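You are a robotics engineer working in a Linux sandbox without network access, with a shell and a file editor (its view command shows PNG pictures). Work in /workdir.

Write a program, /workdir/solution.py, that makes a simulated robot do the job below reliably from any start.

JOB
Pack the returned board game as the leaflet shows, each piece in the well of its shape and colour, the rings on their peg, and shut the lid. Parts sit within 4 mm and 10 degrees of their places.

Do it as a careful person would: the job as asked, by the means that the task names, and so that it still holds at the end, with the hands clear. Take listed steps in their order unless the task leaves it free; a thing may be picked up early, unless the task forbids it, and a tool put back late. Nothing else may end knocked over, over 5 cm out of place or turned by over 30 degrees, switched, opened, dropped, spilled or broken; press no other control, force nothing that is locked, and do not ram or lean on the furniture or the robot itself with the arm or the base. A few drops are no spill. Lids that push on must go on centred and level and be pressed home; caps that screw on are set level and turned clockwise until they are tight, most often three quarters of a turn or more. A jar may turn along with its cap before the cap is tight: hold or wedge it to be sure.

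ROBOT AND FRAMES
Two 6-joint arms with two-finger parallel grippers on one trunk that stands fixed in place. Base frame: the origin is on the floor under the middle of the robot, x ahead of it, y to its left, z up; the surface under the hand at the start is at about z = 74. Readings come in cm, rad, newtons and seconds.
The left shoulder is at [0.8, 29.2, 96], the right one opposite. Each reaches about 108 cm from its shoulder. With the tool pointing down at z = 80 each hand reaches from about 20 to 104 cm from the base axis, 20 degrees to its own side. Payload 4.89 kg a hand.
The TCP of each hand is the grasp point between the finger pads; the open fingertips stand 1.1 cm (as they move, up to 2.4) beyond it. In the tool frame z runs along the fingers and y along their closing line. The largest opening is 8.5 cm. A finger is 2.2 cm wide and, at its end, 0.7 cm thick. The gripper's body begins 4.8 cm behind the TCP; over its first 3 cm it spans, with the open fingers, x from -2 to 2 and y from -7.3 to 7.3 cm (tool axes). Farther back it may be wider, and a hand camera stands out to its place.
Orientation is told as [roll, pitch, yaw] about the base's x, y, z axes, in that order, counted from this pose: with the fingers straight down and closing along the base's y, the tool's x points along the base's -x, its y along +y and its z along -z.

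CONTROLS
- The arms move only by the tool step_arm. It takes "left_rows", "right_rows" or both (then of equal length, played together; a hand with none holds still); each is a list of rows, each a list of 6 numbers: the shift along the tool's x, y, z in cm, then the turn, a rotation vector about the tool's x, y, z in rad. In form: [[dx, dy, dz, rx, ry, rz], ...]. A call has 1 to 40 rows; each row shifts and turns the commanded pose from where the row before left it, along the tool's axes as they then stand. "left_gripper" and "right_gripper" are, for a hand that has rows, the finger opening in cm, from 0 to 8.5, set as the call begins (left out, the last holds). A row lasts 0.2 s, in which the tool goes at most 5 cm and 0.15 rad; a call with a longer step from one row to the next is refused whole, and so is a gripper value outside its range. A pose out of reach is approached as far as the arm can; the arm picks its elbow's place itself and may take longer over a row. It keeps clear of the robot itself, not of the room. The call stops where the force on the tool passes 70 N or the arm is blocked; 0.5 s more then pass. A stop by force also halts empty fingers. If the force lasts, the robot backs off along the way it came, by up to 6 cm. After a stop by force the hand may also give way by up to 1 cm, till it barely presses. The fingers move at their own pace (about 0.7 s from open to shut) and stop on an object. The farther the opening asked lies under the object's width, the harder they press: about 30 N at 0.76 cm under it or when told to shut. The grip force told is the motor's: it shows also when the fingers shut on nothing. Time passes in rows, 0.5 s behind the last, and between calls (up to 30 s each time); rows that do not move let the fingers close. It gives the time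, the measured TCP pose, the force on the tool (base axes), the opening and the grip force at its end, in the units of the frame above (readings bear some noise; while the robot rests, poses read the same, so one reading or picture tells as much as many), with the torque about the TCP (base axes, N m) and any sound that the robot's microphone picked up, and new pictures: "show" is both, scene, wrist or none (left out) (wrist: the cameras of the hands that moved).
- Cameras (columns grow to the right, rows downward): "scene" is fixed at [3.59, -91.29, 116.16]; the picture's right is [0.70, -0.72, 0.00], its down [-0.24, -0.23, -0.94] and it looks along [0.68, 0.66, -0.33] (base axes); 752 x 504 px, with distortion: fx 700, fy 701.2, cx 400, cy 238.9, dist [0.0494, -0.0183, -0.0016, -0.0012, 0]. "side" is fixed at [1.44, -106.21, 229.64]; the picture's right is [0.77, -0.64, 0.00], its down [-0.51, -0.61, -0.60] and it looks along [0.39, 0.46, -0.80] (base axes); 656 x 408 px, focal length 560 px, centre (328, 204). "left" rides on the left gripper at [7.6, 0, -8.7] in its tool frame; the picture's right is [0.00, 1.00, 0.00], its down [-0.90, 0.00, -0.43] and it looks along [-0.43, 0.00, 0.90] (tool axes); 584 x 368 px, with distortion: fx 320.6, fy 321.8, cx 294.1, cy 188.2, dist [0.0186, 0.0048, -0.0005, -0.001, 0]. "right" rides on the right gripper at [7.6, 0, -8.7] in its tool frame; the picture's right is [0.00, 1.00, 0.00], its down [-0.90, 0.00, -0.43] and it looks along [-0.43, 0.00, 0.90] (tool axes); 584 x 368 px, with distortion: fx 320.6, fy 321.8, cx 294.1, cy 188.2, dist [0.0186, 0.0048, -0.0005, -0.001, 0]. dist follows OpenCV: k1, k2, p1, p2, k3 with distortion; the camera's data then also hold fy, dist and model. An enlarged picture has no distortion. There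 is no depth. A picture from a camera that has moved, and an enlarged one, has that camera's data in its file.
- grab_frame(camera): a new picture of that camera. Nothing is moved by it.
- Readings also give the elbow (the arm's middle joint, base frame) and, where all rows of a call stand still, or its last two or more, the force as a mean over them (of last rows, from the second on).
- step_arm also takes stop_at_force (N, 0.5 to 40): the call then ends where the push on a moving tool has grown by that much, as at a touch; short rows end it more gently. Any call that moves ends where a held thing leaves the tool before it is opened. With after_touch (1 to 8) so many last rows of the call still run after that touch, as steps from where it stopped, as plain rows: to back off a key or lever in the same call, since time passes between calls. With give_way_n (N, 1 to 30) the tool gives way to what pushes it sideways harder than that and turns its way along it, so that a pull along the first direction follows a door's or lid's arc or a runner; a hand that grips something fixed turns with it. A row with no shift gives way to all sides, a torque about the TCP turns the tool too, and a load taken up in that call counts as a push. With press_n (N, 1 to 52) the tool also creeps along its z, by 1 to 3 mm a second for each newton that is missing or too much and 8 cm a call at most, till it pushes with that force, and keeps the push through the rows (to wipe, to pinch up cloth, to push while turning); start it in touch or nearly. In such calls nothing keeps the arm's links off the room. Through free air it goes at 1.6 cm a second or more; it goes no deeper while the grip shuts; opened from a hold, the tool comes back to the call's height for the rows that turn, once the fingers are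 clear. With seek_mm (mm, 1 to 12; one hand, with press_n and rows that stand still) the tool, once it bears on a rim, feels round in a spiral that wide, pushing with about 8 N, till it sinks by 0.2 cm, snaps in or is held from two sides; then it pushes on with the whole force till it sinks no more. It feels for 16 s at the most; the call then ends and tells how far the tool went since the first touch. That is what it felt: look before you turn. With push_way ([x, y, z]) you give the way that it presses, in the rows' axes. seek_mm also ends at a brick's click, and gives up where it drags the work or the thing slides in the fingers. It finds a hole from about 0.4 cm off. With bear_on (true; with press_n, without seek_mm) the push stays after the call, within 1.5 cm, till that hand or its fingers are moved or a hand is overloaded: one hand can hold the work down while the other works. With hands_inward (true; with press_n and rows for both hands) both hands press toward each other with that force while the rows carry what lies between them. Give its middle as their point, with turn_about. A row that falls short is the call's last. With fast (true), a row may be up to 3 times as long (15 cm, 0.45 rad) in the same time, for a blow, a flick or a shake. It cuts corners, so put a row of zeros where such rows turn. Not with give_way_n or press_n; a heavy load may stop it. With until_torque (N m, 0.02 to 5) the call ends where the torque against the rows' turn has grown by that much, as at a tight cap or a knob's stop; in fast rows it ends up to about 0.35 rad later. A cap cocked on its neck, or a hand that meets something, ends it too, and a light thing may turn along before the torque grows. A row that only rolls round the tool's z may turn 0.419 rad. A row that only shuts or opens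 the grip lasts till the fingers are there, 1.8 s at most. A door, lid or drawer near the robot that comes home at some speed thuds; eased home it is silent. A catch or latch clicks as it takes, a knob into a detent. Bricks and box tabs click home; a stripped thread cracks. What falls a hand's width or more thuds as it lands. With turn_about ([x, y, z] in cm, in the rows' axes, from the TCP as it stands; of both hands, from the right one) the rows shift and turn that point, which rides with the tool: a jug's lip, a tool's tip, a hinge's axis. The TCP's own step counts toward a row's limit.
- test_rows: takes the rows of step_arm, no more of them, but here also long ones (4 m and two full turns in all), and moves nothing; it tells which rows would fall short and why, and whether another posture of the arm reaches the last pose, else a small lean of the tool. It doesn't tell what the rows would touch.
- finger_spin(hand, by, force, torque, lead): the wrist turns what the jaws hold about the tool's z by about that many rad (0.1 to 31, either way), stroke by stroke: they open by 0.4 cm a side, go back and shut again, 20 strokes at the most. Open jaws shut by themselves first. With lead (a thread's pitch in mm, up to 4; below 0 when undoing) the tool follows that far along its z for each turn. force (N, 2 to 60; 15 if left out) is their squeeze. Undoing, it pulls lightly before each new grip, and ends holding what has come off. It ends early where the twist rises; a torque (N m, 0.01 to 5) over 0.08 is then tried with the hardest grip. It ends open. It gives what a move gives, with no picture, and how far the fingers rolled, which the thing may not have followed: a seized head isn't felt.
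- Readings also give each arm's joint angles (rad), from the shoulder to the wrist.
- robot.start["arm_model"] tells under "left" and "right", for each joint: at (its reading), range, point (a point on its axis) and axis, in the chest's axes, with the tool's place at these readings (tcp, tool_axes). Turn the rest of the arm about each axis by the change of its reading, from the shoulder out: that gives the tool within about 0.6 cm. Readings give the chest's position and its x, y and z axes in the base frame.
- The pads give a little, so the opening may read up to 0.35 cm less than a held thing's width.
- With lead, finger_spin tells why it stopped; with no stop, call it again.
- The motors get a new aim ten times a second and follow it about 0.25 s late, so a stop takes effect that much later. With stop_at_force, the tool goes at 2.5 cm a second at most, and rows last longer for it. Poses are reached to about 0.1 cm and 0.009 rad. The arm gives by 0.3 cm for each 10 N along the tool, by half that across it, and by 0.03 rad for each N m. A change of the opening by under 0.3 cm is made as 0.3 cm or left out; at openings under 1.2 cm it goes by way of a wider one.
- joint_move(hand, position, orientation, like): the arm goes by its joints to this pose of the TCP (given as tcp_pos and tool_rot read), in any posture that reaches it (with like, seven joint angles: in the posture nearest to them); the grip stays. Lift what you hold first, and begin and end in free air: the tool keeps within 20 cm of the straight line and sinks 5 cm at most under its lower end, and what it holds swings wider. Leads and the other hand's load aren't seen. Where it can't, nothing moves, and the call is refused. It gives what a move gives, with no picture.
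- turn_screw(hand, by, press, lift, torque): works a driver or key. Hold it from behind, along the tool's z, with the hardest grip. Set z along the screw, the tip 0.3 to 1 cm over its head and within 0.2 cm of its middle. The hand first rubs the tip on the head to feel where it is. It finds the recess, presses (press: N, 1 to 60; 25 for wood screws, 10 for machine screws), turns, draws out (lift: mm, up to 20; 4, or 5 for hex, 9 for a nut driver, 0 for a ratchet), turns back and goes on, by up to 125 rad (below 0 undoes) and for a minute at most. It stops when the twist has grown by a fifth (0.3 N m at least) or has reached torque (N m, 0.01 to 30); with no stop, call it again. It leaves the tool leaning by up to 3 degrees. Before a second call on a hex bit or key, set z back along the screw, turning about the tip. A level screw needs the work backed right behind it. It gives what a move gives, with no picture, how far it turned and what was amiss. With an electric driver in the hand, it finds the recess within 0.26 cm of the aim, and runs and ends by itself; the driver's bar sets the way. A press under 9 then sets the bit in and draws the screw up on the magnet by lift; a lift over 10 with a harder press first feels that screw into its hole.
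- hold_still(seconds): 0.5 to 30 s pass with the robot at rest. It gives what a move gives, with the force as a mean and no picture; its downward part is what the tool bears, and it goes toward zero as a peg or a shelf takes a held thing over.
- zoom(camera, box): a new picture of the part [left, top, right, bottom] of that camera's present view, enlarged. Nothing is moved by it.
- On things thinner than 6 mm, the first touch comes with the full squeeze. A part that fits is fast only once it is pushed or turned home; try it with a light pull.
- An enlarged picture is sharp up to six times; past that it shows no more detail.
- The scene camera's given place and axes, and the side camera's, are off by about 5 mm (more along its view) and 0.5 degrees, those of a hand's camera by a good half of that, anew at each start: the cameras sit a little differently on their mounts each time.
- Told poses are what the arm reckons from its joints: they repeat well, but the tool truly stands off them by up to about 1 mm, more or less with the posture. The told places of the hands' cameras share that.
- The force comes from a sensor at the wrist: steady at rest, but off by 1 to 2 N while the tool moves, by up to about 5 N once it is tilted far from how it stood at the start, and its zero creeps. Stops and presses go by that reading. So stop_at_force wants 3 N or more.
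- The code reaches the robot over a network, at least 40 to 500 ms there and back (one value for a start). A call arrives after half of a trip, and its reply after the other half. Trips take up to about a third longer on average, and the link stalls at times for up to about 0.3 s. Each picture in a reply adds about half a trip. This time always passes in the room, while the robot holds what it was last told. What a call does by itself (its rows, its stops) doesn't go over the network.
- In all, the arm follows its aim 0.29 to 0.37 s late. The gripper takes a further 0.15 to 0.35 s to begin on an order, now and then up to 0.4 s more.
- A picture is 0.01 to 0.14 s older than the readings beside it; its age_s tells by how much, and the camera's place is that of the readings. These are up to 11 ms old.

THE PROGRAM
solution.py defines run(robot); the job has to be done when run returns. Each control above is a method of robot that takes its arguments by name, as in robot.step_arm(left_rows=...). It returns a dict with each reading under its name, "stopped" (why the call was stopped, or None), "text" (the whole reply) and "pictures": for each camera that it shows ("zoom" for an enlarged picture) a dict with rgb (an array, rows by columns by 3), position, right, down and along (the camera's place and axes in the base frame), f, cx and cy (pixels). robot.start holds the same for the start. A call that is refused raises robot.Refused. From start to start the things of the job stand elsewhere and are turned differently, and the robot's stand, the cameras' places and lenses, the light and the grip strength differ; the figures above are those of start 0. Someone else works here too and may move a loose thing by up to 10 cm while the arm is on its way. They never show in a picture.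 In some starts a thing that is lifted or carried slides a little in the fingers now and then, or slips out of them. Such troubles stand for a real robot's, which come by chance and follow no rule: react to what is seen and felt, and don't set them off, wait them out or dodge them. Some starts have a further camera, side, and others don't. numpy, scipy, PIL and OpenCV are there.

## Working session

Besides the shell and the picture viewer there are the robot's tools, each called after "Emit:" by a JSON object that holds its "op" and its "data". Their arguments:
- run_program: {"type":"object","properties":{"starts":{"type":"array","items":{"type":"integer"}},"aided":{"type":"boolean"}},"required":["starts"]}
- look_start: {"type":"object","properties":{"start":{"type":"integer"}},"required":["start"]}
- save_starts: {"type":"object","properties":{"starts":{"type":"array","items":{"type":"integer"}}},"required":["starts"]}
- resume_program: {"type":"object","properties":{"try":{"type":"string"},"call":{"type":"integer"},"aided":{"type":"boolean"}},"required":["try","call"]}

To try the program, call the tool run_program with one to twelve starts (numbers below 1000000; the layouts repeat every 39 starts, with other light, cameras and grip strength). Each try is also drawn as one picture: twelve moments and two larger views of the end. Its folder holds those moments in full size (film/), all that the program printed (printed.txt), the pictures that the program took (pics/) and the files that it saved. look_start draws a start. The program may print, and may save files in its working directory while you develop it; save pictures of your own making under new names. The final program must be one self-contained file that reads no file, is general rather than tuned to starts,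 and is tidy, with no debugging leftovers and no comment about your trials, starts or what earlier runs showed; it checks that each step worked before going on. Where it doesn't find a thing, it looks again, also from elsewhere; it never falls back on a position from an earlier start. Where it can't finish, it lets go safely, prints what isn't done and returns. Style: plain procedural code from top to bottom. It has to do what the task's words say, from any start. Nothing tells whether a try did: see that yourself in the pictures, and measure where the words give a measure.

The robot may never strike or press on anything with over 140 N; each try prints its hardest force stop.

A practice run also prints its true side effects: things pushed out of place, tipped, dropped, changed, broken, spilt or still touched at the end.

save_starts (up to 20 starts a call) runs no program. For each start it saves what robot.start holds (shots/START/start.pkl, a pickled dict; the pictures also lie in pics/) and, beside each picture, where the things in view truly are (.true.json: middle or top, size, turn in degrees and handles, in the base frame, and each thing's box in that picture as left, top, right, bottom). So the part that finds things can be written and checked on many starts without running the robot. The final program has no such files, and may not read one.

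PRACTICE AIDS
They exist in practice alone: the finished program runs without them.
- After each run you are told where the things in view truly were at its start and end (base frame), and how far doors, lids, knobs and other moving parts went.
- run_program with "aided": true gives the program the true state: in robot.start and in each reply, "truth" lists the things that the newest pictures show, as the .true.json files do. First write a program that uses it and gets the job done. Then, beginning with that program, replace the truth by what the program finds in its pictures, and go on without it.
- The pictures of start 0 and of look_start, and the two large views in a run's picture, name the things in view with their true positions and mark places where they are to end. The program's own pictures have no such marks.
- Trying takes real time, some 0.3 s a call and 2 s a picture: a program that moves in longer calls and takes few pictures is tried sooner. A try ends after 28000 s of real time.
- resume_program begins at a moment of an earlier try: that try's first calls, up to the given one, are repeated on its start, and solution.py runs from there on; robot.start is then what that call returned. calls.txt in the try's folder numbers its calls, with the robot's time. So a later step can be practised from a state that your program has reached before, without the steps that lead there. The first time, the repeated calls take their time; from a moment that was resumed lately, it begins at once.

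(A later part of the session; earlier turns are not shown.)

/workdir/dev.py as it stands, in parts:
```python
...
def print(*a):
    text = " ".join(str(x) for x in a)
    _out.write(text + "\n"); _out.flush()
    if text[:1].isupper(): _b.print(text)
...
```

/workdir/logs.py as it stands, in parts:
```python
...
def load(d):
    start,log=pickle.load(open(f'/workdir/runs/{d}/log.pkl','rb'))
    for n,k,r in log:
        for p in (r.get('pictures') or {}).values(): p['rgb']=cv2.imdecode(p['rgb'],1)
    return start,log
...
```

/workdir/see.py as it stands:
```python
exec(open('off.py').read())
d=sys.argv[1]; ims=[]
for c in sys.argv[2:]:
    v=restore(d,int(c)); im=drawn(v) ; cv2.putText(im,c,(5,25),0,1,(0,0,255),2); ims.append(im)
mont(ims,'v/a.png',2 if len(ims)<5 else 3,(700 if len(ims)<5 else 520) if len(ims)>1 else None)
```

Emit:
{"op": "run_program", "data": {"starts": [63,66,68,73,74,79,82,61], "aided": true}}

```text
start 63: the program ran to its end; ended at 1953 s after 913 calls; force stops 0; side effects: none; picture: runs/034_start63/film.png
truly, at the start (base frame, cm): wooden game case middle [73.0, 0.4, 76.2], turned -92.0 degrees; purple card pack middle [55.3, 42.4, 76.1], turned -61.0 degrees; teal card pack middle [54.2, -16.4, 76.1], turned 103.0 degrees; white die middle [92.7, 15.8, 74.9], turned -160.0 degrees; white die middle [80.7, 40.5, 74.9], turned -179.0 degrees; red boat middle [60.1, 23.4, 75.3], turned 83.0 degrees; blue boat middle [96.1, -12.2, 75.3], turned 32.0 degrees; green boat middle [75.8, 35.3, 75.3], turned 125.0 degrees; yellow boat middle [68.8, -42.4, 75.3], turned -146.0 degrees; island tile middle [67.6, 24.5, 74.9], turned 48.0 degrees; island tile middle [61.5, -25.3, 74.9], turned -147.0 degrees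; island tile middle [66.3, 40.7, 74.9], turned -101.0 degrees; life ring middle [74.9, 28.6, 74.5], turned 109.0 degrees; life ring middle [70.9, 54.0, 74.5], turned 33.0 degrees; life ring middle [81.4, -29.1, 74.5], turned 49.0 degrees; sand timer middle [74.4, -30.9, 76.2], turned 11.0 degrees
truly, at the end (base frame, cm): wooden game case middle [73.0, 0.5, 76.2], turned -92.0 degrees; purple card pack middle [66.3, 11.8, 76.7], turned -92.0 degrees; teal card pack middle [66.6, 3.1, 76.2], turned 93.0 degrees; white die middle [65.6, -10.2, 76.3], turned -3.0 degrees; white die middle [65.6, -4.9, 75.9], turned 178.0 degrees; red boat middle [71.9, 12.1, 76.2], turned -91.0 degrees; blue boat middle [71.0, 4.5, 75.9], turned -92.0 degrees; green boat middle [70.5, -3.3, 75.9], turned -93.0 degrees; yellow boat middle [70.3, -10.9, 75.9], turned -92.0 degrees; island tile middle [76.3, 12.2, 75.5], turned 27.0 degrees; island tile middle [75.7, -1.1, 75.5], turned -152.0 degrees; island tile middle [75.8, 5.8, 76.1], turned -97.0 degrees; life ring middle [76.5, -11.2, 76.1], turned 106.0 degrees; life ring middle [76.5, -11.3, 77.1], turned 29.0 degrees; life ring middle [76.5, -11.3, 75.1], turned 45.0 degrees; sand timer middle [75.6, -6.0, 76.8], turned 28.0 degrees
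Took 1797 s real, 913 calls

start 66: the program ran to its end; ended at 3026 s after 1501 calls; force stops 0; side effects: game boat1 is still touched; picture: runs/034_start66/film.png
truly, at the start (base frame, cm): wooden game case middle [84.0, 1.1, 76.2], turned -93.0 degrees; purple card pack middle [74.7, 50.4, 76.1], turned 125.0 degrees; teal card pack middle [96.6, -24.3, 76.1], turned 87.0 degrees; white die middle [68.8, 2.2, 74.9], turned 85.0 degrees; white die middle [71.9, 42.6, 74.9], turned 129.0 degrees; red boat middle [79.9, 27.9, 75.3], turned -81.0 degrees; blue boat middle [67.7, -43.4, 75.3], turned 94.0 degrees; green boat middle [85.9, 28.4, 75.3], turned 22.0 degrees; yellow boat middle [69.4, -28.0, 75.3], turned 63.0 degrees; island tile middle [67.2, 13.9, 74.9], turned -38.0 degrees; island tile middle [77.6, -35.6, 74.9], turned -173.0 degrees; island tile middle [89.6, 48.9, 74.9], turned -75.0 degrees; life ring middle [87.5, 37.3, 74.5], turned -83.0 degrees; life ring middle [97.9, 39.0, 74.5], turned -116.0 degrees; life ring middle [101.6, -34.2, 74.5], turned -172.0 degrees; sand timer middle [79.0, -25.1, 76.2], turned 150.0 degrees
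truly, at the end (base frame, cm): wooden game case middle [84.0, 1.1, 76.2], turned -93.0 degrees; purple card pack middle [77.3, 12.3, 76.7], turned 88.0 degrees; teal card pack middle [79.2, 3.6, 76.2], turned 86.0 degrees; white die middle [76.4, -4.4, 75.9], turned 88.0 degrees; white die middle [76.2, -10.0, 75.9], turned 90.0 degrees; red boat middle [82.8, 12.8, 76.1], turned -89.0 degrees; blue boat middle [76.0, -22.1, 76.3], turned -90.0 degrees; green boat middle [81.6, -2.6, 75.9], turned -93.0 degrees; yellow boat middle [81.3, -10.4, 75.9], turned -93.0 degrees; island tile middle [87.1, 12.8, 76.0], turned -31.0 degrees; island tile middle [86.9, -0.5, 76.0], turned 148.0 degrees; island tile middle [87.0, 6.2, 75.5], turned -93.0 degrees; life ring middle [87.5, -10.7, 76.1], turned -74.0 degrees; life ring middle [87.4, -10.6, 77.1], turned -119.0 degrees; life ring middle [87.5, -10.6, 75.1], turned -160.0 degrees; sand timer middle [89.6, -7.8, 76.2], turned -113.0 degrees
The blue boat slipped out of the fingers.
The green island slipped out of the fingers.
CRASH budget
Took 2714 s real, 1501 calls

start 68: the program ran to its end; ended at 2950 s after 877 calls; force stops 0; side effects: game island1 on the floor; picture: runs/034_start68/film.png
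truly, at the start (base frame, cm): wooden game case middle [75.7, 5.5, 76.2], turned -103.0 degrees; purple card pack middle [80.2, 61.0, 76.1], turned 0.0 degrees; teal card pack middle [88.6, -37.7, 76.1], turned -136.0 degrees; white die middle [78.9, 54.0, 74.9], turned -95.0 degrees; white die middle [83.2, 36.5, 74.9], turned 17.0 degrees; red boat middle [88.7, 42.3, 75.3], turned 87.0 degrees; blue boat middle [77.4, -32.2, 75.3], turned 0.0 degrees; green boat middle [84.9, 29.4, 75.3], turned -142.0 degrees; yellow boat middle [77.9, -40.9, 75.3], turned 87.0 degrees; island tile middle [81.9, 47.5, 74.9], turned 163.0 degrees; island tile middle [54.1, -4.6, 74.9], turned -164.0 degrees; island tile middle [74.5, 34.7, 74.9], turned -59.0 degrees; life ring middle [53.2, 20.3, 74.5], turned -165.0 degrees; life ring middle [56.3, 50.1, 74.5], turned -35.0 degrees; life ring middle [57.2, -27.9, 74.5], turned 67.0 degrees; sand timer middle [78.0, -19.0, 76.2], turned 106.0 degrees
truly, at the end (base frame, cm): wooden game case middle [75.7, 5.6, 76.2], turned -103.0 degrees; purple card pack middle [70.1, 18.2, 76.4], turned -103.0 degrees; teal card pack middle [69.2, 9.3, 76.7], turned -103.0 degrees; white die middle [67.4, 1.6, 75.5], turned -103.0 degrees; white die middle [66.1, -4.1, 75.5], turned -13.0 degrees; red boat middle [76.5, 17.2, 76.1], turned -93.0 degrees; blue boat middle [74.4, 9.8, 75.9], turned -102.0 degrees; green boat middle [73.3, 2.2, 76.2], turned -102.0 degrees; yellow boat middle [71.0, -5.2, 75.9], turned -103.0 degrees; island tile middle [79.6, 10.0, 75.5], turned 137.0 degrees; island tile middle [122.0, 37.0, 0.9], turned 19.0 degrees; island tile middle [80.9, 16.6, 76.0], turned -41.0 degrees; life ring middle [77.1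, -6.6, 76.1], turned -173.0 degrees; life ring middle [77.1, -6.6, 77.1], turned -19.0 degrees; life ring middle [77.1, -6.6, 75.1], turned 69.0 degrees; sand timer middle [75.2, -2.8, 76.4], turned 134.0 degrees
The purple card pack slipped out of the fingers.
The blue boat slipped out of the fingers.
The green island slipped out of the fingers.
Not done: the green island is not in its place.
Not done: the lid is not shut.
Took 3036 s real, 877 calls

start 73: the program ran to its end; ended at 1515 s after 577 calls; force stops 0; side effects: none; picture: runs/034_start73/film.png
truly, at the start (base frame, cm): wooden game case middle [82.6, -17.6, 76.2], turned 91.0 degrees; purple card pack middle [74.5, 5.4, 76.1], turned -88.0 degrees; teal card pack middle [66.9, -39.9, 76.1], turned 79.0 degrees; white die middle [80.0, 7.4, 74.9], turned 113.0 degrees; white die middle [76.5, 19.2, 74.9], turned 168.0 degrees; red boat middle [83.4, 16.0, 75.3], turned -171.0 degrees; blue boat middle [58.3, -44.6, 75.3], turned -84.0 degrees; green boat middle [81.3, 28.4, 75.3], turned 157.0 degrees; yellow boat middle [92.7, -48.7, 75.3], turned -33.0 degrees; island tile middle [60.4, 6.1, 74.9], turned -134.0 degrees; island tile middle [80.4, -51.7, 74.9], turned -32.0 degrees; island tile middle [68.6, 29.3, 74.9], turned 100.0 degrees; life ring middle [67.8, 39.0, 74.5], turned 49.0 degrees; life ring middle [63.4, 16.3, 74.5], turned -66.0 degrees; life ring middle [70.5, -63.3, 74.5], turned 154.0 degrees; sand timer middle [77.8, -39.5, 76.2], turned -7.0 degrees
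truly, at the end (base frame, cm): wooden game case middle [82.6, -17.6, 76.2], turned 91.0 degrees; purple card pack middle [90.0, -28.4, 76.7], turned -89.0 degrees; teal card pack middle [89.9, -19.6, 76.7], turned 91.0 degrees; white die middle [89.7, -11.6, 75.9], turned 94.0 degrees; white die middle [89.3, -6.0, 75.9], turned -179.0 degrees; red boat middle [85.0, -29.0, 75.9], turned 91.0 degrees; blue boat middle [85.0, -21.3, 75.9], turned 91.0 degrees; green boat middle [84.8, -13.6, 75.9], turned 91.0 degrees; yellow boat middle [84.6, -6.0, 75.9], turned 91.0 degrees; island tile middle [79.9, -22.8, 75.5], turned -149.0 degrees; island tile middle [79.7, -29.5, 76.0], turned -30.0 degrees; island tile middle [79.7, -16.2, 75.5], turned 91.0 degrees; life ring middle [78.4, -6.0, 76.1], turned 47.0 degrees; life ring middle [78.5, -6.1, 75.1], turned -65.0 degrees; life ring middle [78.5, -6.0, 77.1], turned -177.0 degrees; sand timer middle [79.7, -11.2, 76.8], turned -29.0 degrees
The purple card pack slipped out of the fingers.
The orange ring slipped out of the fingers.
The red beacon slipped out of the fingers.
Took 1373 s real, 577 calls

start 74: the program ran to its end; ended at 3220 s after 1501 calls; force stops 0; side effects: game boat0 is still touched; picture: runs/034_start74/film.png
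truly, at the start (base frame, cm): wooden game case middle [73.7, 4.7, 76.2], turned -95.0 degrees; purple card pack middle [64.8, 28.1, 76.1], turned -37.0 degrees; teal card pack middle [81.4, -20.5, 76.1], turned 76.0 degrees; white die middle [63.7, 34.3, 74.9], turned -86.0 degrees; white die middle [76.0, 47.5, 74.9], turned -6.0 degrees; red boat middle [71.6, 39.4, 75.3], turned -61.0 degrees; blue boat middle [56.0, -5.1, 75.3], turned -102.0 degrees; green boat middle [93.1, 16.7, 75.3], turned -108.0 degrees; yellow boat middle [63.2, -31.6, 75.3], turned 93.0 degrees; island tile middle [81.1, 43.6, 74.9], turned 9.0 degrees; island tile middle [70.3, -24.9, 74.9], turned 117.0 degrees; island tile middle [81.0, 36.1, 74.9], turned -76.0 degrees; life ring middle [76.2, 27.6, 74.5], turned -2.0 degrees; life ring middle [65.1, 51.4, 74.5], turned 144.0 degrees; life ring middle [56.9, -20.9, 74.5], turned 100.0 degrees; sand timer middle [87.8, -30.7, 76.2], turned 76.0 degrees
truly, at the end (base frame, cm): wooden game case middle [73.7, 4.7, 76.2], turned -95.0 degrees; purple card pack middle [70.0, 16.0, 76.2], turned -88.0 degrees; teal card pack middle [66.3, 7.9, 77.5], turned 84.0 degrees; white die middle [65.5, -6.2, 75.9], turned -95.0 degrees; white die middle [65.5, -0.7, 76.3], turned -5.0 degrees; red boat middle [72.6, 16.4, 81.6], turned -95.0 degrees; blue boat middle [71.9, 8.7, 75.9], turned -95.0 degrees; green boat middle [70.6, 1.1, 76.2], turned -97.0 degrees; yellow boat middle [70.5, -6.5, 75.9], turned -95.0 degrees; island tile middle [77.0, 9.7, 75.5], turned 25.0 degrees; island tile middle [76.4, 3.1, 75.5], turned 85.0 degrees; island tile middle [77.6, 16.2, 75.5], turned -95.0 degrees; life ring middle [76.6, -7.3, 76.1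], turned 23.0 degrees; life ring middle [76.6, -7.2, 77.1], turned 142.0 degrees; life ring middle [76.7, -7.2, 75.1], turned 80.0 degrees; sand timer middle [78.6, -4.8, 76.2], turned 34.0 degrees
CRASH budget
Took 2893 s real, 1501 calls

start 79: the program ran to its end; ended at 1126 s after 437 calls; force stops 0; side effects: none; picture: runs/034_start79/film.png
truly, at the start (base frame, cm): wooden game case middle [70.2, -11.0, 76.2], turned -6.0 degrees; purple card pack middle [65.3, 49.3, 76.1], turned -95.0 degrees; teal card pack middle [92.1, -51.5, 76.1], turned -72.0 degrees; white die middle [72.7, 22.6, 74.9], turned -146.0 degrees; white die middle [78.9, 9.2, 74.9], turned 120.0 degrees; red boat middle [84.6, 32.4, 75.3], turned 85.0 degrees; blue boat middle [75.8, -40.4, 75.3], turned -147.0 degrees; green boat middle [66.3, 22.0, 75.3], turned -132.0 degrees; yellow boat middle [94.5, -11.6, 75.3], turned -39.0 degrees; island tile middle [55.8, 26.3, 74.9], turned 62.0 degrees; island tile middle [89.3, -30.8, 74.9], turned -90.0 degrees; island tile middle [82.8, 41.7, 74.9], turned 14.0 degrees; life ring middle [56.7, 40.8, 74.5], turned 98.0 degrees; life ring middle [62.0, 34.4, 74.5], turned 93.0 degrees; life ring middle [88.5, -42.2, 74.5], turned -175.0 degrees; sand timer middle [60.4, -36.2, 76.2], turned -130.0 degrees
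truly, at the end (base frame, cm): wooden game case middle [70.2, -11.0, 76.2], turned -6.0 degrees; purple card pack middle [58.6, -17.0, 76.7], turned -5.0 degrees; teal card pack middle [67.6, -17.4, 77.5], turned -6.0 degrees; white die middle [75.5, -19.0, 76.3], turned -96.0 degrees; white die middle [80.8, -19.4, 75.9], turned 180.0 degrees; red boat middle [58.5, -11.9, 75.9], turned -5.0 degrees; blue boat middle [66.2, -12.8, 75.9], turned -6.0 degrees; green boat middle [73.8, -13.6, 75.9], turned -6.0 degrees; yellow boat middle [81.6, -14.4, 75.9], turned -6.0 degrees; island tile middle [58.8, -7.0, 75.5], turned 114.0 degrees; island tile middle [65.2, -7.7, 75.5], turned -66.0 degrees; island tile middle [71.8, -8.9, 76.4], turned -96.0 degrees; life ring middle [82.1, -8.3, 76.1], turned -179.0 degrees; life ring middle [82.2, -8.2, 77.1], turned 73.0 degrees; life ring middle [82.2, -8.1, 75.1], turned -167.0 degrees; sand timer middle [75.4, -8.0, 76.6], turned -82.0 degrees
Took 1050 s real, 437 calls

start 82: the program ran to its end; ended at 1405 s after 534 calls; force stops 0; side effects: none; picture: runs/034_start82/film.png
truly, at the start (base frame, cm): wooden game case middle [73.5, -5.7, 76.2], turned -91.0 degrees; purple card pack middle [55.4, 39.2, 76.1], turned -128.0 degrees; teal card pack middle [74.7, -29.8, 76.1], turned 0.0 degrees; white die middle [64.3, 33.1, 74.9], turned -120.0 degrees; white die middle [63.2, 40.8, 74.9], turned 53.0 degrees; red boat middle [62.7, 22.2, 75.3], turned -110.0 degrees; blue boat middle [62.9, -45.4, 75.3], turned -110.0 degrees; green boat middle [55.7, -10.1, 75.3], turned -165.0 degrees; yellow boat middle [88.9, -36.8, 75.3], turned 62.0 degrees; island tile middle [74.3,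 22.2, 74.9], turned -29.0 degrees; island tile middle [73.1, -36.4, 74.9], turned -103.0 degrees; island tile middle [70.1, 15.8, 74.9], turned -92.0 degrees; life ring middle [85.3, 25.8, 74.5], turned -145.0 degrees; life ring middle [55.7, 12.0, 74.5], turned 117.0 degrees; life ring middle [59.5, -35.9, 74.5], turned -132.0 degrees; sand timer middle [94.0, -22.5, 76.2], turned 62.0 degrees
truly, at the end (base frame, cm): wooden game case middle [73.5, -5.8, 76.2], turned -91.0 degrees; purple card pack middle [66.5, 5.4, 76.7], turned -91.0 degrees; teal card pack middle [66.3, -3.4, 76.7], turned 89.0 degrees; white die middle [65.6, -11.6, 76.3], turned -91.0 degrees; white die middle [66.0, -17.2, 75.5], turned 1.0 degrees; red boat middle [71.6, 5.8, 75.9], turned -91.0 degrees; blue boat middle [71.4, -1.8, 75.9], turned -91.0 degrees; green boat middle [71.2, -9.6, 75.9], turned -91.0 degrees; yellow boat middle [71.0, -17.4, 75.9], turned -92.0 degrees; island tile middle [76.4, -0.7, 75.5], turned -31.0 degrees; island tile middle [76.3, -7.3, 75.5], turned -91.0 degrees; island tile middle [76.6, 5.9, 75.5], turned -92.0 degrees; life ring middle [77.2, -17.5, 77.1], turned -162.0 degrees; life ring middle [77.3, -17.4, 76.1], turned 114.0 degrees; life ring middle [77.2, -17.4, 75.1], turned -135.0 degrees; sand timer middle [76.1, -12.2, 76.8], turned 89.0 degrees
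The white die slipped out of the fingers.
The teal card pack slipped out of the fingers.
The yellow beacon slipped out of the fingers.
The yellow beacon slipped out of the fingers.
Took 1302 s real, 534 calls

start 61: the program ran to its end; ended at 1134 s after 424 calls; force stops 0; side effects: none; picture: runs/034_start61/film.png
truly, at the start (base frame, cm): wooden game case middle [77.6, -2.7, 76.2], turned -87.0 degrees; purple card pack middle [63.2, 38.8, 76.1], turned -13.0 degrees; teal card pack middle [61.3, -11.3, 76.1], turned 87.0 degrees; white die middle [91.6, 39.2, 74.9], turned -177.0 degrees; white die middle [81.5, 49.7, 74.9], turned -22.0 degrees; red boat middle [92.1, 47.9, 75.3], turned 58.0 degrees; blue boat middle [69.5, -30.7, 75.3], turned 70.0 degrees; green boat middle [94.8, 17.6, 75.3], turned -121.0 degrees; yellow boat middle [77.6, -37.0, 75.3], turned -176.0 degrees; island tile middle [64.4, 19.8, 74.9], turned -140.0 degrees; island tile middle [67.7, -46.3, 74.9], turned 24.0 degrees; island tile middle [76.1, 44.5, 74.9], turned 160.0 degrees; life ring middle [68.9, 27.3, 74.5], turned 15.0 degrees; life ring middle [82.4, 22.1, 74.5], turned -17.0 degrees; life ring middle [62.1, -29.2, 74.5], turned 144.0 degrees; sand timer middle [101.3, -22.6, 76.2], turned -179.0 degrees
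truly, at the end (base frame, cm): wooden game case middle [77.6, -2.6, 76.2], turned -87.0 degrees; purple card pack middle [69.8, 7.9, 76.7], turned -87.0 degrees; teal card pack middle [69.3, -0.8, 76.3], turned 93.0 degrees; white die middle [70.8, -8.8, 75.9], turned -176.0 degrees; white die middle [71.1, -14.5, 75.5], turned 3.0 degrees; red boat middle [74.8, 9.1, 76.3], turned -83.0 degrees; blue boat middle [75.2, 1.1, 75.9], turned -87.0 degrees; green boat middle [75.3, -6.6, 76.2], turned -91.0 degrees; yellow boat middle [76.0, -14.4, 75.9], turned -87.0 degrees; island tile middle [79.4, 9.2, 76.1], turned -145.0 degrees; island tile middle [80.5, -3.8, 75.5], turned -27.0 degrees; island tile middle [80.1, 2.8, 75.5], turned 153.0 degrees; life ring middle [82.2, -13.9, 76.1], turned 18.0 degrees; life ring middle [82.2, -14.0, 77.1], turned -28.0 degrees; life ring middle [82.3, -13.9, 75.1], turned 145.0 degrees; sand timer middle [80.8, -8.8, 76.8], turned -148.0 degrees
Took 1074 s real, 424 calls
```

```bash
cd /workdir && grep -v "picture at" runs/034_start68/dev.txt | awk '/^green island/{n++} n>=2' | cut -c1-170 | head -60
```

```text
green island 867.2
   fit 1.01 True 0.0
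   take left [54.  -4.7] 0.95 0.08 0.03 0 0.8
   grip 0.87 [-0.01  0.01 -0.  ]
  <call 344: stopped in row 8 (left hand): the held thing left the tool; the commanded pose is now the >
The green island slipped out of the fingers.
   at [66.1  2.3 80.4] [ 5.2 -8.6  6.4] 888.0
  <call 345: ['heard: thud, thud']>
   case 83 0.98 [0.03 0.  ] 0.98
   case 179 0.91 [ 0.01 -0.03] 0.91
   case 140 0.98 [0.03 0.09] 0.98
   examine island green 4 0.21 [1.9 2.5 1.7] 142
   fit 1.03 True 0.0
   take left [81.9 47.4] 0.97 0.04 0.0 0 1.2
   grip 0.93 [-0.03  0.01 -0.  ]
   load 1.01 [-0.  0.  0.] [-0. -0.  0.]
   case 282 0.88 [ 0.   -0.06] 0.88
   load 0.95 [-0.  0. -0.] [-0.  0.  0.]
   case 240 0.87 [-0.03  0.  ] 0.87
   entry [-0.02 -0.01  1.14]
   down stopped in row 10 [-0.01 -0.01 -0.  ] 0.0
   case 305 0.87 [ 0.   -0.01] 0.87
green island 973.0
   search island [62.  2. 75.] 150 left
   search island [86. -4. 75.] 150 None
   search island [88.  4. 75.] 150 None
   search island [ 86. -12.  75.] 150 None
   search island [90. 12. 75.] 150 None
   search island [92. -8. 75.] 150 right
   search island [94.  0. 75.] 150 right
   search island [96.  6. 75.] 150 right
   search island [94. 18. 75.] 150 None
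   search island [98. 12. 75.] 150 right
   search island [102.  16.  75.] 140 right
   search island [100. -20.  75.] 115 right
   search island [108.  18.  75.] 75 None
   search island [116.  16.  75.] 67 right
   search island [118.  -8.  75.] 57 right
   search island [74. 56. 75.] 56 left
   no plan []
   behind 0 42 (np.float64(15.223373741763593), 'right', array([ 1.  , 19.5 ,  0.96, -0.35,  1.  ]))
   ajar 91 1.0
   search island [86. -4. 75.] 55 left
   search island [90. 12. 75.] 51 left
   search island [114.  20.  75.] 50 None
   search island [116.  28.  75.] 47 None
   search island [116.  36.  75.] 38 None
   search island [116.  44.  75.] 30 None
   search island [100. -54.  75.] 22 None
   search island [108. -54.  75.] 18 None
   search island [116.  52.  75.] 14 None
   search island [116. -54.  75.] 6 None
   search island [116.  60.  75.] 4 None
   case 147 0.96 [-0.12 -0.05] 0.96
   raised 114.6 114.6 0.0
   search island [114.  20.  75.] 50 None
   search island [116.  28.  75.] 47 None
   search island [116.  36.  75.] 38 None
   search island [116.  44.  75.] 30 None
   search island [100. -54.  75.] 22 right
```

```bash
cd /workdir && grep -v "picture at" runs/034_start74/dev.txt | grep -v "^   case" | cut -c1-150 | awk '/^yellow beacon/{n++} n>=1' | head -50; echo ......; grep -v "picture at" runs/034_start66/dev.txt | grep -v "^   case" | cut -c1-150 | awk '/^yellow beacon/{n++} n>=1' | head -30
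```

```text
yellow beacon 3004.6
   fit 0.9 True 0.0
   take right [ 62.8 -39.8] 0.73 0.06 0.03 0 1.0
   grip 0.78 [-0.05  0.04 -0.  ]
   load 0.74 0.72 [ 0.    0.01 -0.  ] [-0. -0.  0.]
   load 0.74 0.76 [-0.    0.01  0.  ] [ 0. -0.  0.]
   entry [-0.02  0.03  1.09]
   down stopped in row 6  [-0.01  0.03  0.69] 0.01
   load 0.71 0.71 0.68 [-0.    0.01  0.  ] [-0. -0.  0.]
   load 0.77 0.8 [-0.    0.01  0.  ] [-0.  0.  0.]
   entry [ 0.01 -0.    1.08]
   down stopped in row 7  [0.08 0.04 0.48] 0.01
red boat 3089.9
   fit 0.9 True 0.0
   take left [66.  29.7] 0.76 0.22 0.0 0 0.6
   grip 0.97 [-0.03 -0.   -0.  ]
   load 0.93 [ 0.  0. -0.] [0. 0. 0.]
   load 1.0 [-0.  0.  0.] [0. 0. 0.]
   load 0.98 [-0. -0.  0.] [ 0.   -0.    0.01]
   load 1.07 [-0. -0.  0.] [ 0.   -0.    0.01]
   load 1.07 [-0.   -0.01  0.  ] [0.   0.   0.01]
   load 1.07 [ 0. -0. -0.] [ 0.   -0.    0.01]
   load 0.91 [ 0.   -0.01 -0.  ] [0.   0.   0.01]
   relayed [ 66. -18.  74.] 1.0
   fit 1.02 True 0.0
   take left [ 66. -18.] 0.87 0.07 0.01 8 0.8
   grip 0.88 [-0.08 -0.01  0.01]
   load 0.98 [-0.  0.  0.] [-0. -0. -0.]
   load 1.0 [-0.  0.  0.] [ 0. -0.  0.]
CRASH budget
Took 2893 s real, 1501 calls
......
yellow beacon 2805.4
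   fit 0.87 True 0.01
   take right [ 72.4 -20.8] 0.77 0.08 0.05 16 1.0
   grip 0.71 [-0.01  0.07  0.  ]
   load 0.66 0.64 0.68 [0. 0. 0.] [ 0. -0.  0.]
   TESTCOCK [0.25 0.47] [ 0.55 -0.03  0.8 ]
blue boat 2880.7
   fit 1.03 True 0.0
   take right [68.   6.1] 0.91 0.07 0.01 8 0.5
   grip 0.96 [0.05 0.05 0.01]
   load 0.93 [-0.  0. -0.] [-0.  0.  0.]
   load 0.84 0.89 [ 0. -0.  0.] [ 0. -0. -0.]
   load 0.86 0.88 [0. 0. 0.] [ 0. -0. -0.]
   load 0.91 [-0. -0. -0.] [-0. -0.  0.]
   load 0.84 0.88 [-0.  0. -0.] [-0. -0.  0.]
   load 0.94 [-0.  0. -0.] [-0. -0.  0.]
   load 0.96 [-0.  0. -0.] [-0. -0.  0.]
   relayed [ 75.9 -21.9  74. ] 1.0
   fit 0.98 True 0.0
   take right [ 76. -22.] 0.84 0.05 0.0 8 0.6
   grip 0.94 [0.02 0.05 0.  ]
   load 0.95 [ 0. -0. -0.] [-0.  0.  0.]
   load 0.49 0.91 [-0.02 -0.    0.16] [ 0. -0. -0.]
   load 0.93 [-0.02 -0.    0.16] [ 0. -0. -0.]
   load 0.99 [-0.02 -0.    0.16] [ 0. -0. -0.]
   load 0.86 0.96 [-0.03  0.    0.2 ] [ 0.   -0.01 -0.  ]
   load 0.96 [-0.03 -0.    0.2 ] [ 0.   -0.01 -0.  ]
   load 0.99 [-0.03  0.    0.2 ] [ 0.   -0.01 -0.  ]
CRASH budget
Took 2714 s real, 1501 calls
```

```bash
cd /workdir && grep -v "picture at" runs/034_start74/dev.txt | cut -c1-150 | head -90 | tail -62; python3 see.py 034_start74 $(grep -B1 "^   load" runs/034_start74/dev.txt | grep -o "call [0-9]*" | cut -c6- | sed -n '9,14p'); python3 - <<'E'
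import pickle
s,l=pickle.load(open('/workdir/runs/034_start68/log.pkl','rb'))
for c in range(341,347):
    n,k,r=l[c]; print(c,n,len(k.get('left_rows',[])),r['left_tcp_pos'],r['left_tool_rot'],r['time_s'],[ (t['name'],t.get('centre') or t.get('middle')) for t in r.get('truth',[]) if 'island' in t['name']])
print(l[346][2].get('truth')[:2])
E
```

```text
teal card pack 234.1
   fit 1.02 True 0.0
   take right [ 81.3 -20.5] 0.89 0.14 0.01 0 1.4
   grip 0.81 [0.01 0.06 0.  ]
   load 0.78 0.78 [ 0.    0.01 -0.  ] [-0.  0.  0.]
   case 285 0.87 [-0.1   0.28] 0.87
   TESTCOCK [-0.39  0.32] [0.3  0.38 0.78]
   case 276 0.89 [0.01 0.01] 0.89
red boat 278.2
   fit 0.99 True 0.0
   take left [71.8 39.2] 0.88 0.07 0.01 0 0.7
   grip 0.86 [-0.05  0.01 -0.  ]
   load 0.92 [ 0.   -0.01  0.  ] [ 0. -0. -0.]
   case 194 0.75 [ 0.07 -0.34] 0.75
   load 0.95 [-0.   -0.01  0.  ] [ 0. -0. -0.]
   case 211 0.76 [-0.02  0.03] 0.76
   load 0.91 [-0.   -0.01  0.  ] [-0. -0. -0.]
   case 210 0.75 [-0.02 -0.01] 0.75
   load 0.89 [-0. -0.  0.] [-0. -0. -0.]
   case 209 0.76 [ 0.03 -0.  ] 0.76
   load 0.87 0.97 [ 0.   -0.   -0.05] [-0. -0. -0.]
   case 199 0.78 [-0.04 -0.03] 0.78
   load 0.94 [ 0.   -0.   -0.05] [-0. -0. -0.]
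   case 208 0.72 [0.05 0.03] 0.72
   load 0.93 [ 0.   -0.   -0.05] [ 0. -0. -0.]
   relayed [66. 30. 74.] 1.0
   fit 1.03 True 0.0
   take left [66. 30.] 0.9 0.02 0.0 8 0.4
   grip 0.98 [-0.04 -0.01 -0.01]
   load 1.01 [ 0.    0.01 -0.  ] [-0.  0.  0.]
   case 171 0.75 [-0.   -0.01] 0.75
   load 1.02 [-0.    0.01 -0.  ] [-0.  0.  0.]
   case 171 0.8 [-0.02  0.01] 0.8
   load 1.01 [-0.    0.01 -0.  ] [-0.  0.  0.]
   case 176 0.79 [-0. -0.] 0.79
   load 1.0 [-0.    0.01 -0.  ] [-0.  0.  0.]
   case 178 0.81 [-0.01  0.01] 0.81
   load 0.99 [-0.    0.01 -0.  ] [-0.  0.  0.]
   case 174 0.82 [0.05 0.01] 0.82
   load 1.02 [0.   0.01 0.  ] [-0.  0.  0.]
   case 170 0.78 [-0.05 -0.04] 0.78
   load 0.85 0.88 [0.   0.01 0.  ] [-0.  0.  0.]
   relayed [66.1 30.  74. ] 1.0
   fit 1.03 True 0.0
   take left [66. 30.] 0.93 0.08 0.0 16 0.7
   grip 0.94 [-0.09 -0.01  0.03]
   load 0.97 [ 0.    0.01 -0.  ] [0. 0. 0.]
   case 290 0.69 [-0.02 -0.  ] 0.69
   load 0.91 [-0.    0.01  0.  ] [ 0. -0.  0.]
   case 290 0.71 [-0.01  0.03] 0.71
   load 0.89 [-0.    0.01  0.  ] [ 0. -0.  0.]
   case 291 0.67 [ 0.03 -0.05] 0.67
   load 0.94 [-0.    0.02  0.  ] [ 0. -0.  0.]
   case 295 0.71 [-0.01  0.03] 0.71
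   load 0.91 [-0.    0.02  0.  ] [0. 0. 0.]
   case 291 0.71 [-0.    0.01] 0.71
   load 0.89 [-0.    0.02  0.  ] [ 0. -0.  0.]
   case 290 0.7 [ 0.01 -0.01] 0.7
   load 0.89 [-0.    0.02  0.  ] [ 0. -0.  0.]
   relayed [66.  30.1 74. ] 1.0
   fit 1.02 True 0.0
   take left [66. 30.] 0.89 0.19 0.01 0 0.7
341 step_arm 5 [54.08, -4.67, 77.28] [-0.007, 0.002, 1.327] 882.5 [('island tile', [81.9, 47.5, 74.9]), ('island tile', [54.1, -4.6, 74.9]), ('island tile', [80.8, 16.6, 76.1])]
342 step_arm 1 [54.08, -4.67, 77.28] [-0.007, 0.002, 1.327] 883.5 [('island tile', [81.9, 47.5, 74.9]), ('island tile', [54.1, -4.6, 74.9]), ('island tile', [80.8, 16.6, 76.1])]
343 step_arm 8 [54.16, -4.56, 83.52] [0.005, 0.005, 1.327] 885.9 [('island tile', [81.9, 47.5, 74.9]), ('island tile', [54.2, -4.5, 80.8]), ('island tile', [80.8, 16.6, 76.1])]
344 step_arm 16 [66.1, 2.25, 83.66] [0.002, 0.002, 1.333] 888.0 [('island tile', [81.9, 47.5, 74.9]), ('island tile', [44.4, 5.5, 64.0]), ('island tile', [80.8, 16.6, 76.1])]
345 step_arm 5 [66.11, 2.25, 83.63] [0.0, 0.0, 1.335] 890.2 [('island tile', [81.9, 47.5, 74.9]), ('island tile', [122.0, 37.0, 0.9]), ('island tile', [80.8, 16.6, 76.1])]
346 step_arm 3 [66.11, 2.25, 83.63] [0.0, 0.0, 1.335] 891.5 [('island tile', [81.9, 47.5, 74.9]), ('island tile', [122.0, 37.0, 0.9]), ('island tile', [80.8, 16.6, 76.1])]
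[{'name': 'wooden game case', 'centre': [75.7, 5.5, 76.2], 'size': [33.2, 22.2, 4.4], 'yaw': -103.0, 'tilt': 0, 'foot_top_z': [74.0, 78.4]}, {'name': 'purple card pack', 'centre': [70.0, 18.1, 76.4], 'size': [6.4, 1.6, 4.3], 'yaw': -103.0, 'tilt': 59, 'foot_top_z': [74.6, 78.2]}]
```

View /workdir/v/a.png

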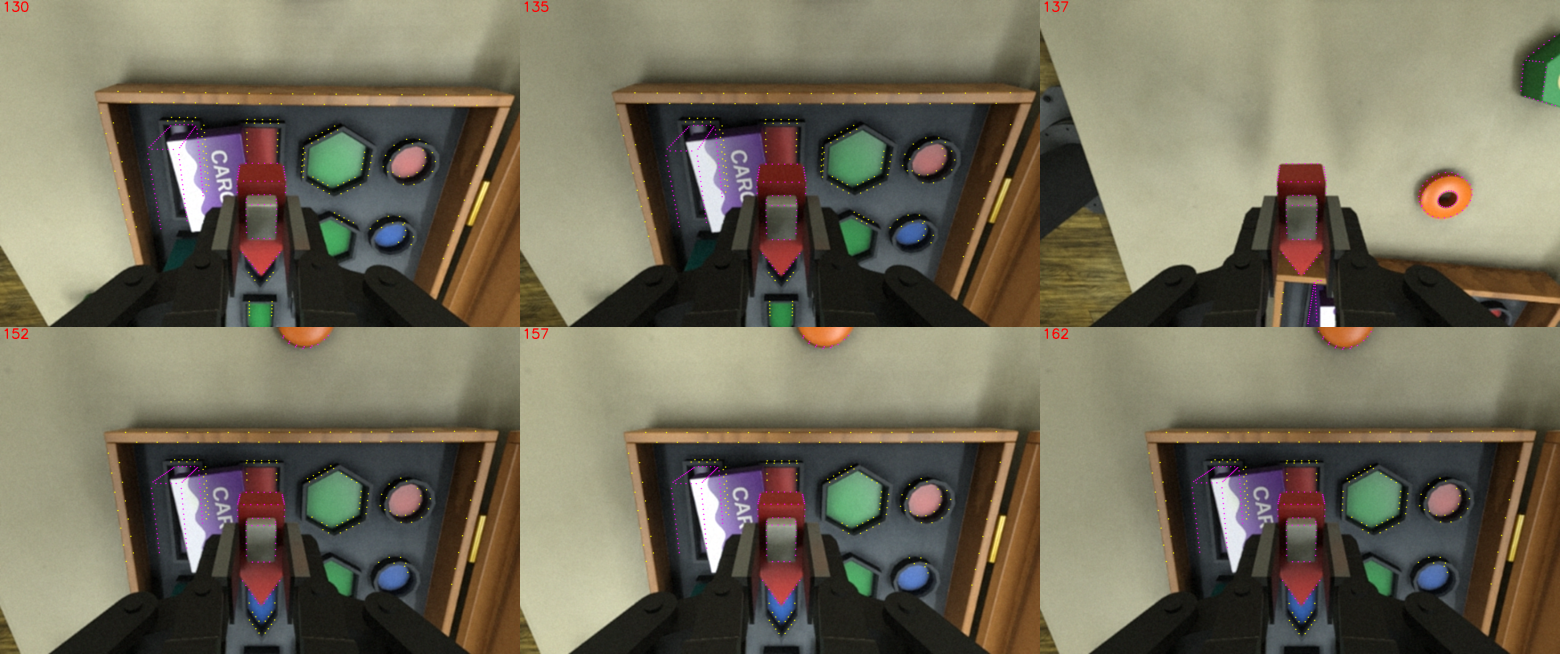

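```bash
cd /workdir && ls runs | cut -c1-3 | uniq -c | tr '\n' ' '; python3 - <<'E'
import re,glob,numpy as np
rows=[]
for f in sorted(glob.glob('/workdir/runs/*/dev.txt')):
    L=[l for l in open(f).read().splitlines() if 'picture at' not in l]
    for i,l in enumerate(L):
        if 'slipped' in l and not any('TESTDROP' in x for x in L[max(0,i-4):i]):
            m=re.findall(r'\[([^\]]*)\]',L[i+1]) if L[i+1].startswith('   at') else []
            if len(m)<2: continue
            b,c=[np.array(x.split(),float) for x in m[:2]]
            ex=[x for x in L[i+1:i+22] if x.startswith('   examine')][:2]
            if not ex: continue
            e=ex[-1] if float(ex[0].split('[')[0].split()[-1])>0.35 else ex[0]
            sc=float(e.split('[')[0].split()[-1]); p=np.array(re.findall(r'\[([^\]]*)\]',e)[0].split(),float)
            rows.append((f.split('/')[-2],l[4:-28],b,c,sc,np.linalg.norm((p-c)[:2]),e.split()[-1]))
seen=set()
for r in rows:
    print(r[0],r[1].ljust(17),r[2],'in' if (abs(r[3][:2])<[16.6,11.1]).all() else 'out','score',r[4],'dist %.1f'%r[5],'tilt',r[6])
print(len(rows))
E
```

```text
      1 003       1 004       1 005       1 006       1 007      12 008       1 009       1 010       1 011       1 012       6 013       8 014       1 015       8 016      12 017       1 018      12 019       1 020       1 021       1 022      12 023      12 024      12 025       1 026       1 027       5 028       1 029       1 030       1 031       1 032      12 033       8 034 Traceback (most recent call last):
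  File "<stdin>", line 13, in <module>
ValueError: could not convert string to float: '0.5,'
```

```bash
cd /workdir && cat > w22.py <<'E'
import re,glob,numpy as np
rows=[]
for f in sorted(glob.glob('/workdir/runs/*/dev.txt')):
    L=[l for l in open(f).read().splitlines() if 'picture at' not in l]
    for i,l in enumerate(L):
        if 'slipped' in l and not any('TESTDROP' in x for x in L[max(0,i-4):i]):
          try:
            m=re.findall(r'\[([^\]]*)\]',L[i+1]) if L[i+1].startswith('   at') else []
            b,c=[np.array(x.split(),float) for x in m[:2]]
            ex=[x for x in L[i+1:i+22] if x.startswith('   examine')][:2]
            e=ex[-1] if float(ex[0].split('[')[0].split()[-1])>0.35 else ex[0]
            sc=float(e.split('[')[0].split()[-1]); p=np.array(re.findall(r'\[([^\]]*)\]',e)[0].split(),float)
            rows.append((f.split('/')[-2],l[4:-28],b,c,sc,np.linalg.norm((p-c)[:2]),e.split()[-1]))
          except Exception as x: pass
for r in rows:
    print(r[0],r[1].ljust(17),r[2],'in' if (abs(r[3][:2])<[16.6,11.1]).all() else 'out','score',r[4],'dist %.1f'%r[5],'tilt',r[6])
print(len(rows))
E
python3 w22.py; grep -l "Not done" runs/*/printed.txt | tr '\n' ' '
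```

```text
014_start4 white die         [63.2 40.9 80.3] out score 0.55 dist 0.4 tilt 0.26]]
014_start4 teal card pack    [ 74.7 -29.9  79.6] out score 0.72 dist 0.6 tilt 0.46]]
014_start4 teal card pack    [ 68.9 -13.3  80.2] in score 0.74 dist 7.5 tilt 0.74]]
014_start6 green boat        [72.8  2.5 78.6] in score 0.45 dist 0.1 tilt 0.38]]
014_start8 green island      [ 65.8 -30.3  80.3] out score 1.04 dist 5.8 tilt 0.99]]
017_start17 orange ring       [76.3 -2.7 80.4] in score 1.0 dist 6.2 tilt 17
017_start17 green island      [74.9 21.2 80.3] out score 0.84 dist 6.9 tilt 0
017_start22 white die         [80.1 41.8 80.3] out score 0.57 dist 21.3 tilt 34
017_start22 teal card pack    [ 61.1 -11.4  80.1] out score 0.73 dist 0.4 tilt 0
017_start35 red boat          [72.6 16.8 76.5] in score 0.59 dist 0.1 tilt 1
017_start35 blue boat         [71.9  9.  80.2] in score 0.6 dist 0.1 tilt 1
017_start38 red boat          [ 79.2 -11.3  90.5] in score 0.84 dist 13.7 tilt 90
019_start11 black sand timer  [ 68.6 -34.4  80.5] out score 0.56 dist 11.4 tilt 90
019_start11 black sand timer  [69.7 -0.2 81.6] out score 0.46 dist 7.0 tilt 90
019_start22 orange ring       [82.2  2.3 80.3] in score 1.02 dist 7.4 tilt 1
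019_start27 teal card pack    [ 96.5 -24.2  80.3] out score 0.73 dist 0.4 tilt 0
019_start27 orange ring       [ 88.2 -12.   80.4] in score 0.62 dist 5.0 tilt 77
019_start28 orange ring       [100.1 -18.2  80.3] out score 1.06 dist 2.5 tilt 0
019_start31 green island      [67.5 18.4 80.3] out score 0.88 dist 6.0 tilt 0
019_start32 white die         [60.4 40.1 79.1] out score 0.57 dist 0.4 tilt 0
019_start34 white die         [76.3 19.3 80. ] out score 0.47 dist 2.5 tilt 0
019_start34 white die         [89.7 -5.7 80.1] in score 0.69 dist 4.1 tilt 2
019_start34 yellow boat       [ 91.2 -41.2  80.3] out score 0.75 dist 3.1 tilt 0
019_start34 red beacon        [ 95.7 -37.1  80.2] out score 0.69 dist 7.1 tilt 90
023_start40 white die         [ 76.  -10.2  87.1] in score 0.61 dist 11.4 tilt 1
023_start40 yellow boat       [ 83.2 -14.   80.3] in score 0.9 dist 16.3 tilt 89
023_start40 yellow boat       [ 73.  -29.4  81.1] out score 0.78 dist 1.2 tilt 165
023_start42 teal card pack    [ 64.4 -17.8  80.3] out score 0.69 dist 5.9 tilt 0
023_start42 green boat        [ 75.1 -17.5  76.5] in score 0.58 dist 0.0 tilt 1
023_start42 green beacon      [ 85.2 -14.4  80.1] in score 0.62 dist 1.1 tilt 63
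023_start44 green beacon      [ 91.6 -26.6  80.3] out score 0.74 dist 4.2 tilt 92
023_start44 green beacon      [ 89.5 -25.8  79.9] out score 0.79 dist 1.9 tilt 91
023_start44 yellow beacon     [ 78.4 -22.2  80.3] in score 0.71 dist 6.9 tilt 87
023_start45 red boat          [75.8 35.9 80.3] out score 0.72 dist 4.0 tilt 0
024_start40 yellow beacon     [ 55.9 -28.5  81.4] out score 0.18 dist 18.2 tilt 88
024_start42 orange ring       [ 73.  -24.3  80. ] in score 0.95 dist 5.4 tilt 1
024_start44 white die         [ 68.  -18.1  78.1] in score 0.68 dist 0.1 tilt 41
024_start44 blue boat         [ 58.3 -34.3  80.2] out score 0.68 dist 3.7 tilt 0
024_start45 purple card pack  [56.4 16.6 79.5] out score 0.71 dist 0.2 tilt 0
024_start45 orange ring       [75.4 10.3 80.3] in score 1.02 dist 4.0 tilt 22
024_start49 yellow boat       [73.5 -7.6 76.9] in score 0.59 dist 0.1 tilt 1
024_start49 orange ring       [62.7  3.  80.3] out score 1.0 dist 6.0 tilt 18
024_start49 orange ring       [ 59.9 -20.1  80. ] out score 1.06 dist 0.4 tilt 0
024_start49 green island      [ 55.6 -12.   80.3] out score 0.84 dist 0.4 tilt 0
024_start57 orange ring       [86.1 21.2 86.6] out score 1.01 dist 7.7 tilt 0
025_start63 white die         [84.2 24.  79.2] out score 0.71 dist 12.5 tilt 0
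025_start63 white die         [ 65.4 -11.   80.4] in score 0.66 dist 0.4 tilt 40
025_start66 purple card pack  [75.3 40.5 80.3] out score 0.67 dist 5.6 tilt 0
025_start66 teal card pack    [77.   3.6 80.3] in score 0.75 dist 1.3 tilt 63
025_start66 green island      [87.2  6.7 80.3] in score 1.03 dist 7.7 tilt 180
025_start66 green island      [79.5 23.9 81.4] out score 1.03 dist 2.6 tilt 179
025_start68 white die         [83.4 36.4 80.3] out score 0.59 dist 0.6 tilt 0
025_start68 orange ring       [ 65.5 -18.8  80.3] out score 1.05 dist 4.6 tilt 0
025_start68 red beacon        [ 80.8 -18.1  80.3] out score 0.58 dist 4.9 tilt 90
033_start73 orange ring       [75.9  5.5 80.4] out score 1.07 dist 6.9 tilt 0
033_start75 purple card pack  [60.8 13.8 80.3] out score 0.72 dist 2.2 tilt 90
033_start75 yellow boat       [ 66.  -30.4  80.3] out score 0.69 dist 2.6 tilt 0
033_start75 yellow beacon     [ 87.7 -16.2  80.5] in score 0.88 dist 6.5 tilt 0
033_start77 white die         [90.5  4.5 76. ] in score 0.59 dist 0.1 tilt 29
033_start77 green island      [70.  17.9 80.3] out score 0.91 dist 0.4 tilt 0
033_start82 blue boat         [ 62.9 -45.4  79.6] out score 0.71 dist 0.1 tilt 0
034_start66 blue boat         [68.1  6.  80.3] out score 0.68 dist 3.2 tilt 0
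034_start66 green island      [89.7 48.9 80.2] out score 0.88 dist 1.0 tilt 0
034_start68 purple card pack  [80.2 61.  78.9] out score 0.76 dist 0.2 tilt 0
034_start68 blue boat         [74.7  4.9 80.2] in score 0.84 dist 4.8 tilt 33
034_start68 green island      [66.1  2.3 80.4] in score 0.21 dist 11.6 tilt 142
034_start73 purple card pack  [ 87.2 -22.3  80.5] in score 0.8 dist 6.7 tilt 2
034_start73 orange ring       [ 76.4 -37.7  81.3] out score 1.08 dist 5.7 tilt 0
034_start73 red beacon        [ 92.9 -35.8  80.3] out score 0.68 dist 8.9 tilt 97
034_start82 white die         [ 66.1 -17.1  78.1] in score 0.62 dist 0.3 tilt 35
034_start82 teal card pack    [ 74.7 -29.6  79.5] out score 0.61 dist 0.4 tilt 0
034_start82 yellow beacon     [ 68.6 -22.7  80.2] out score 0.71 dist 6.6 tilt 89
034_start82 yellow beacon     [ 68.6 -26.   80.9] out score 0.79 dist 1.8 tilt 0
73
runs/013_start1/printed.txt runs/013_start2/printed.txt runs/013_start5/printed.txt runs/013_start7/printed.txt runs/013_start8/printed.txt runs/016_start12/printed.txt runs/016_start13/printed.txt runs/016_start14/printed.txt runs/016_start15/printed.txt runs/016_start16/printed.txt runs/016_start19/printed.txt runs/016_start20/printed.txt runs/016_start9/printed.txt runs/017_start11/printed.txt runs/017_start23/printed.txt runs/017_start35/printed.txt runs/023_start42/printed.txt runs/034_start68/printed.txt 
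```

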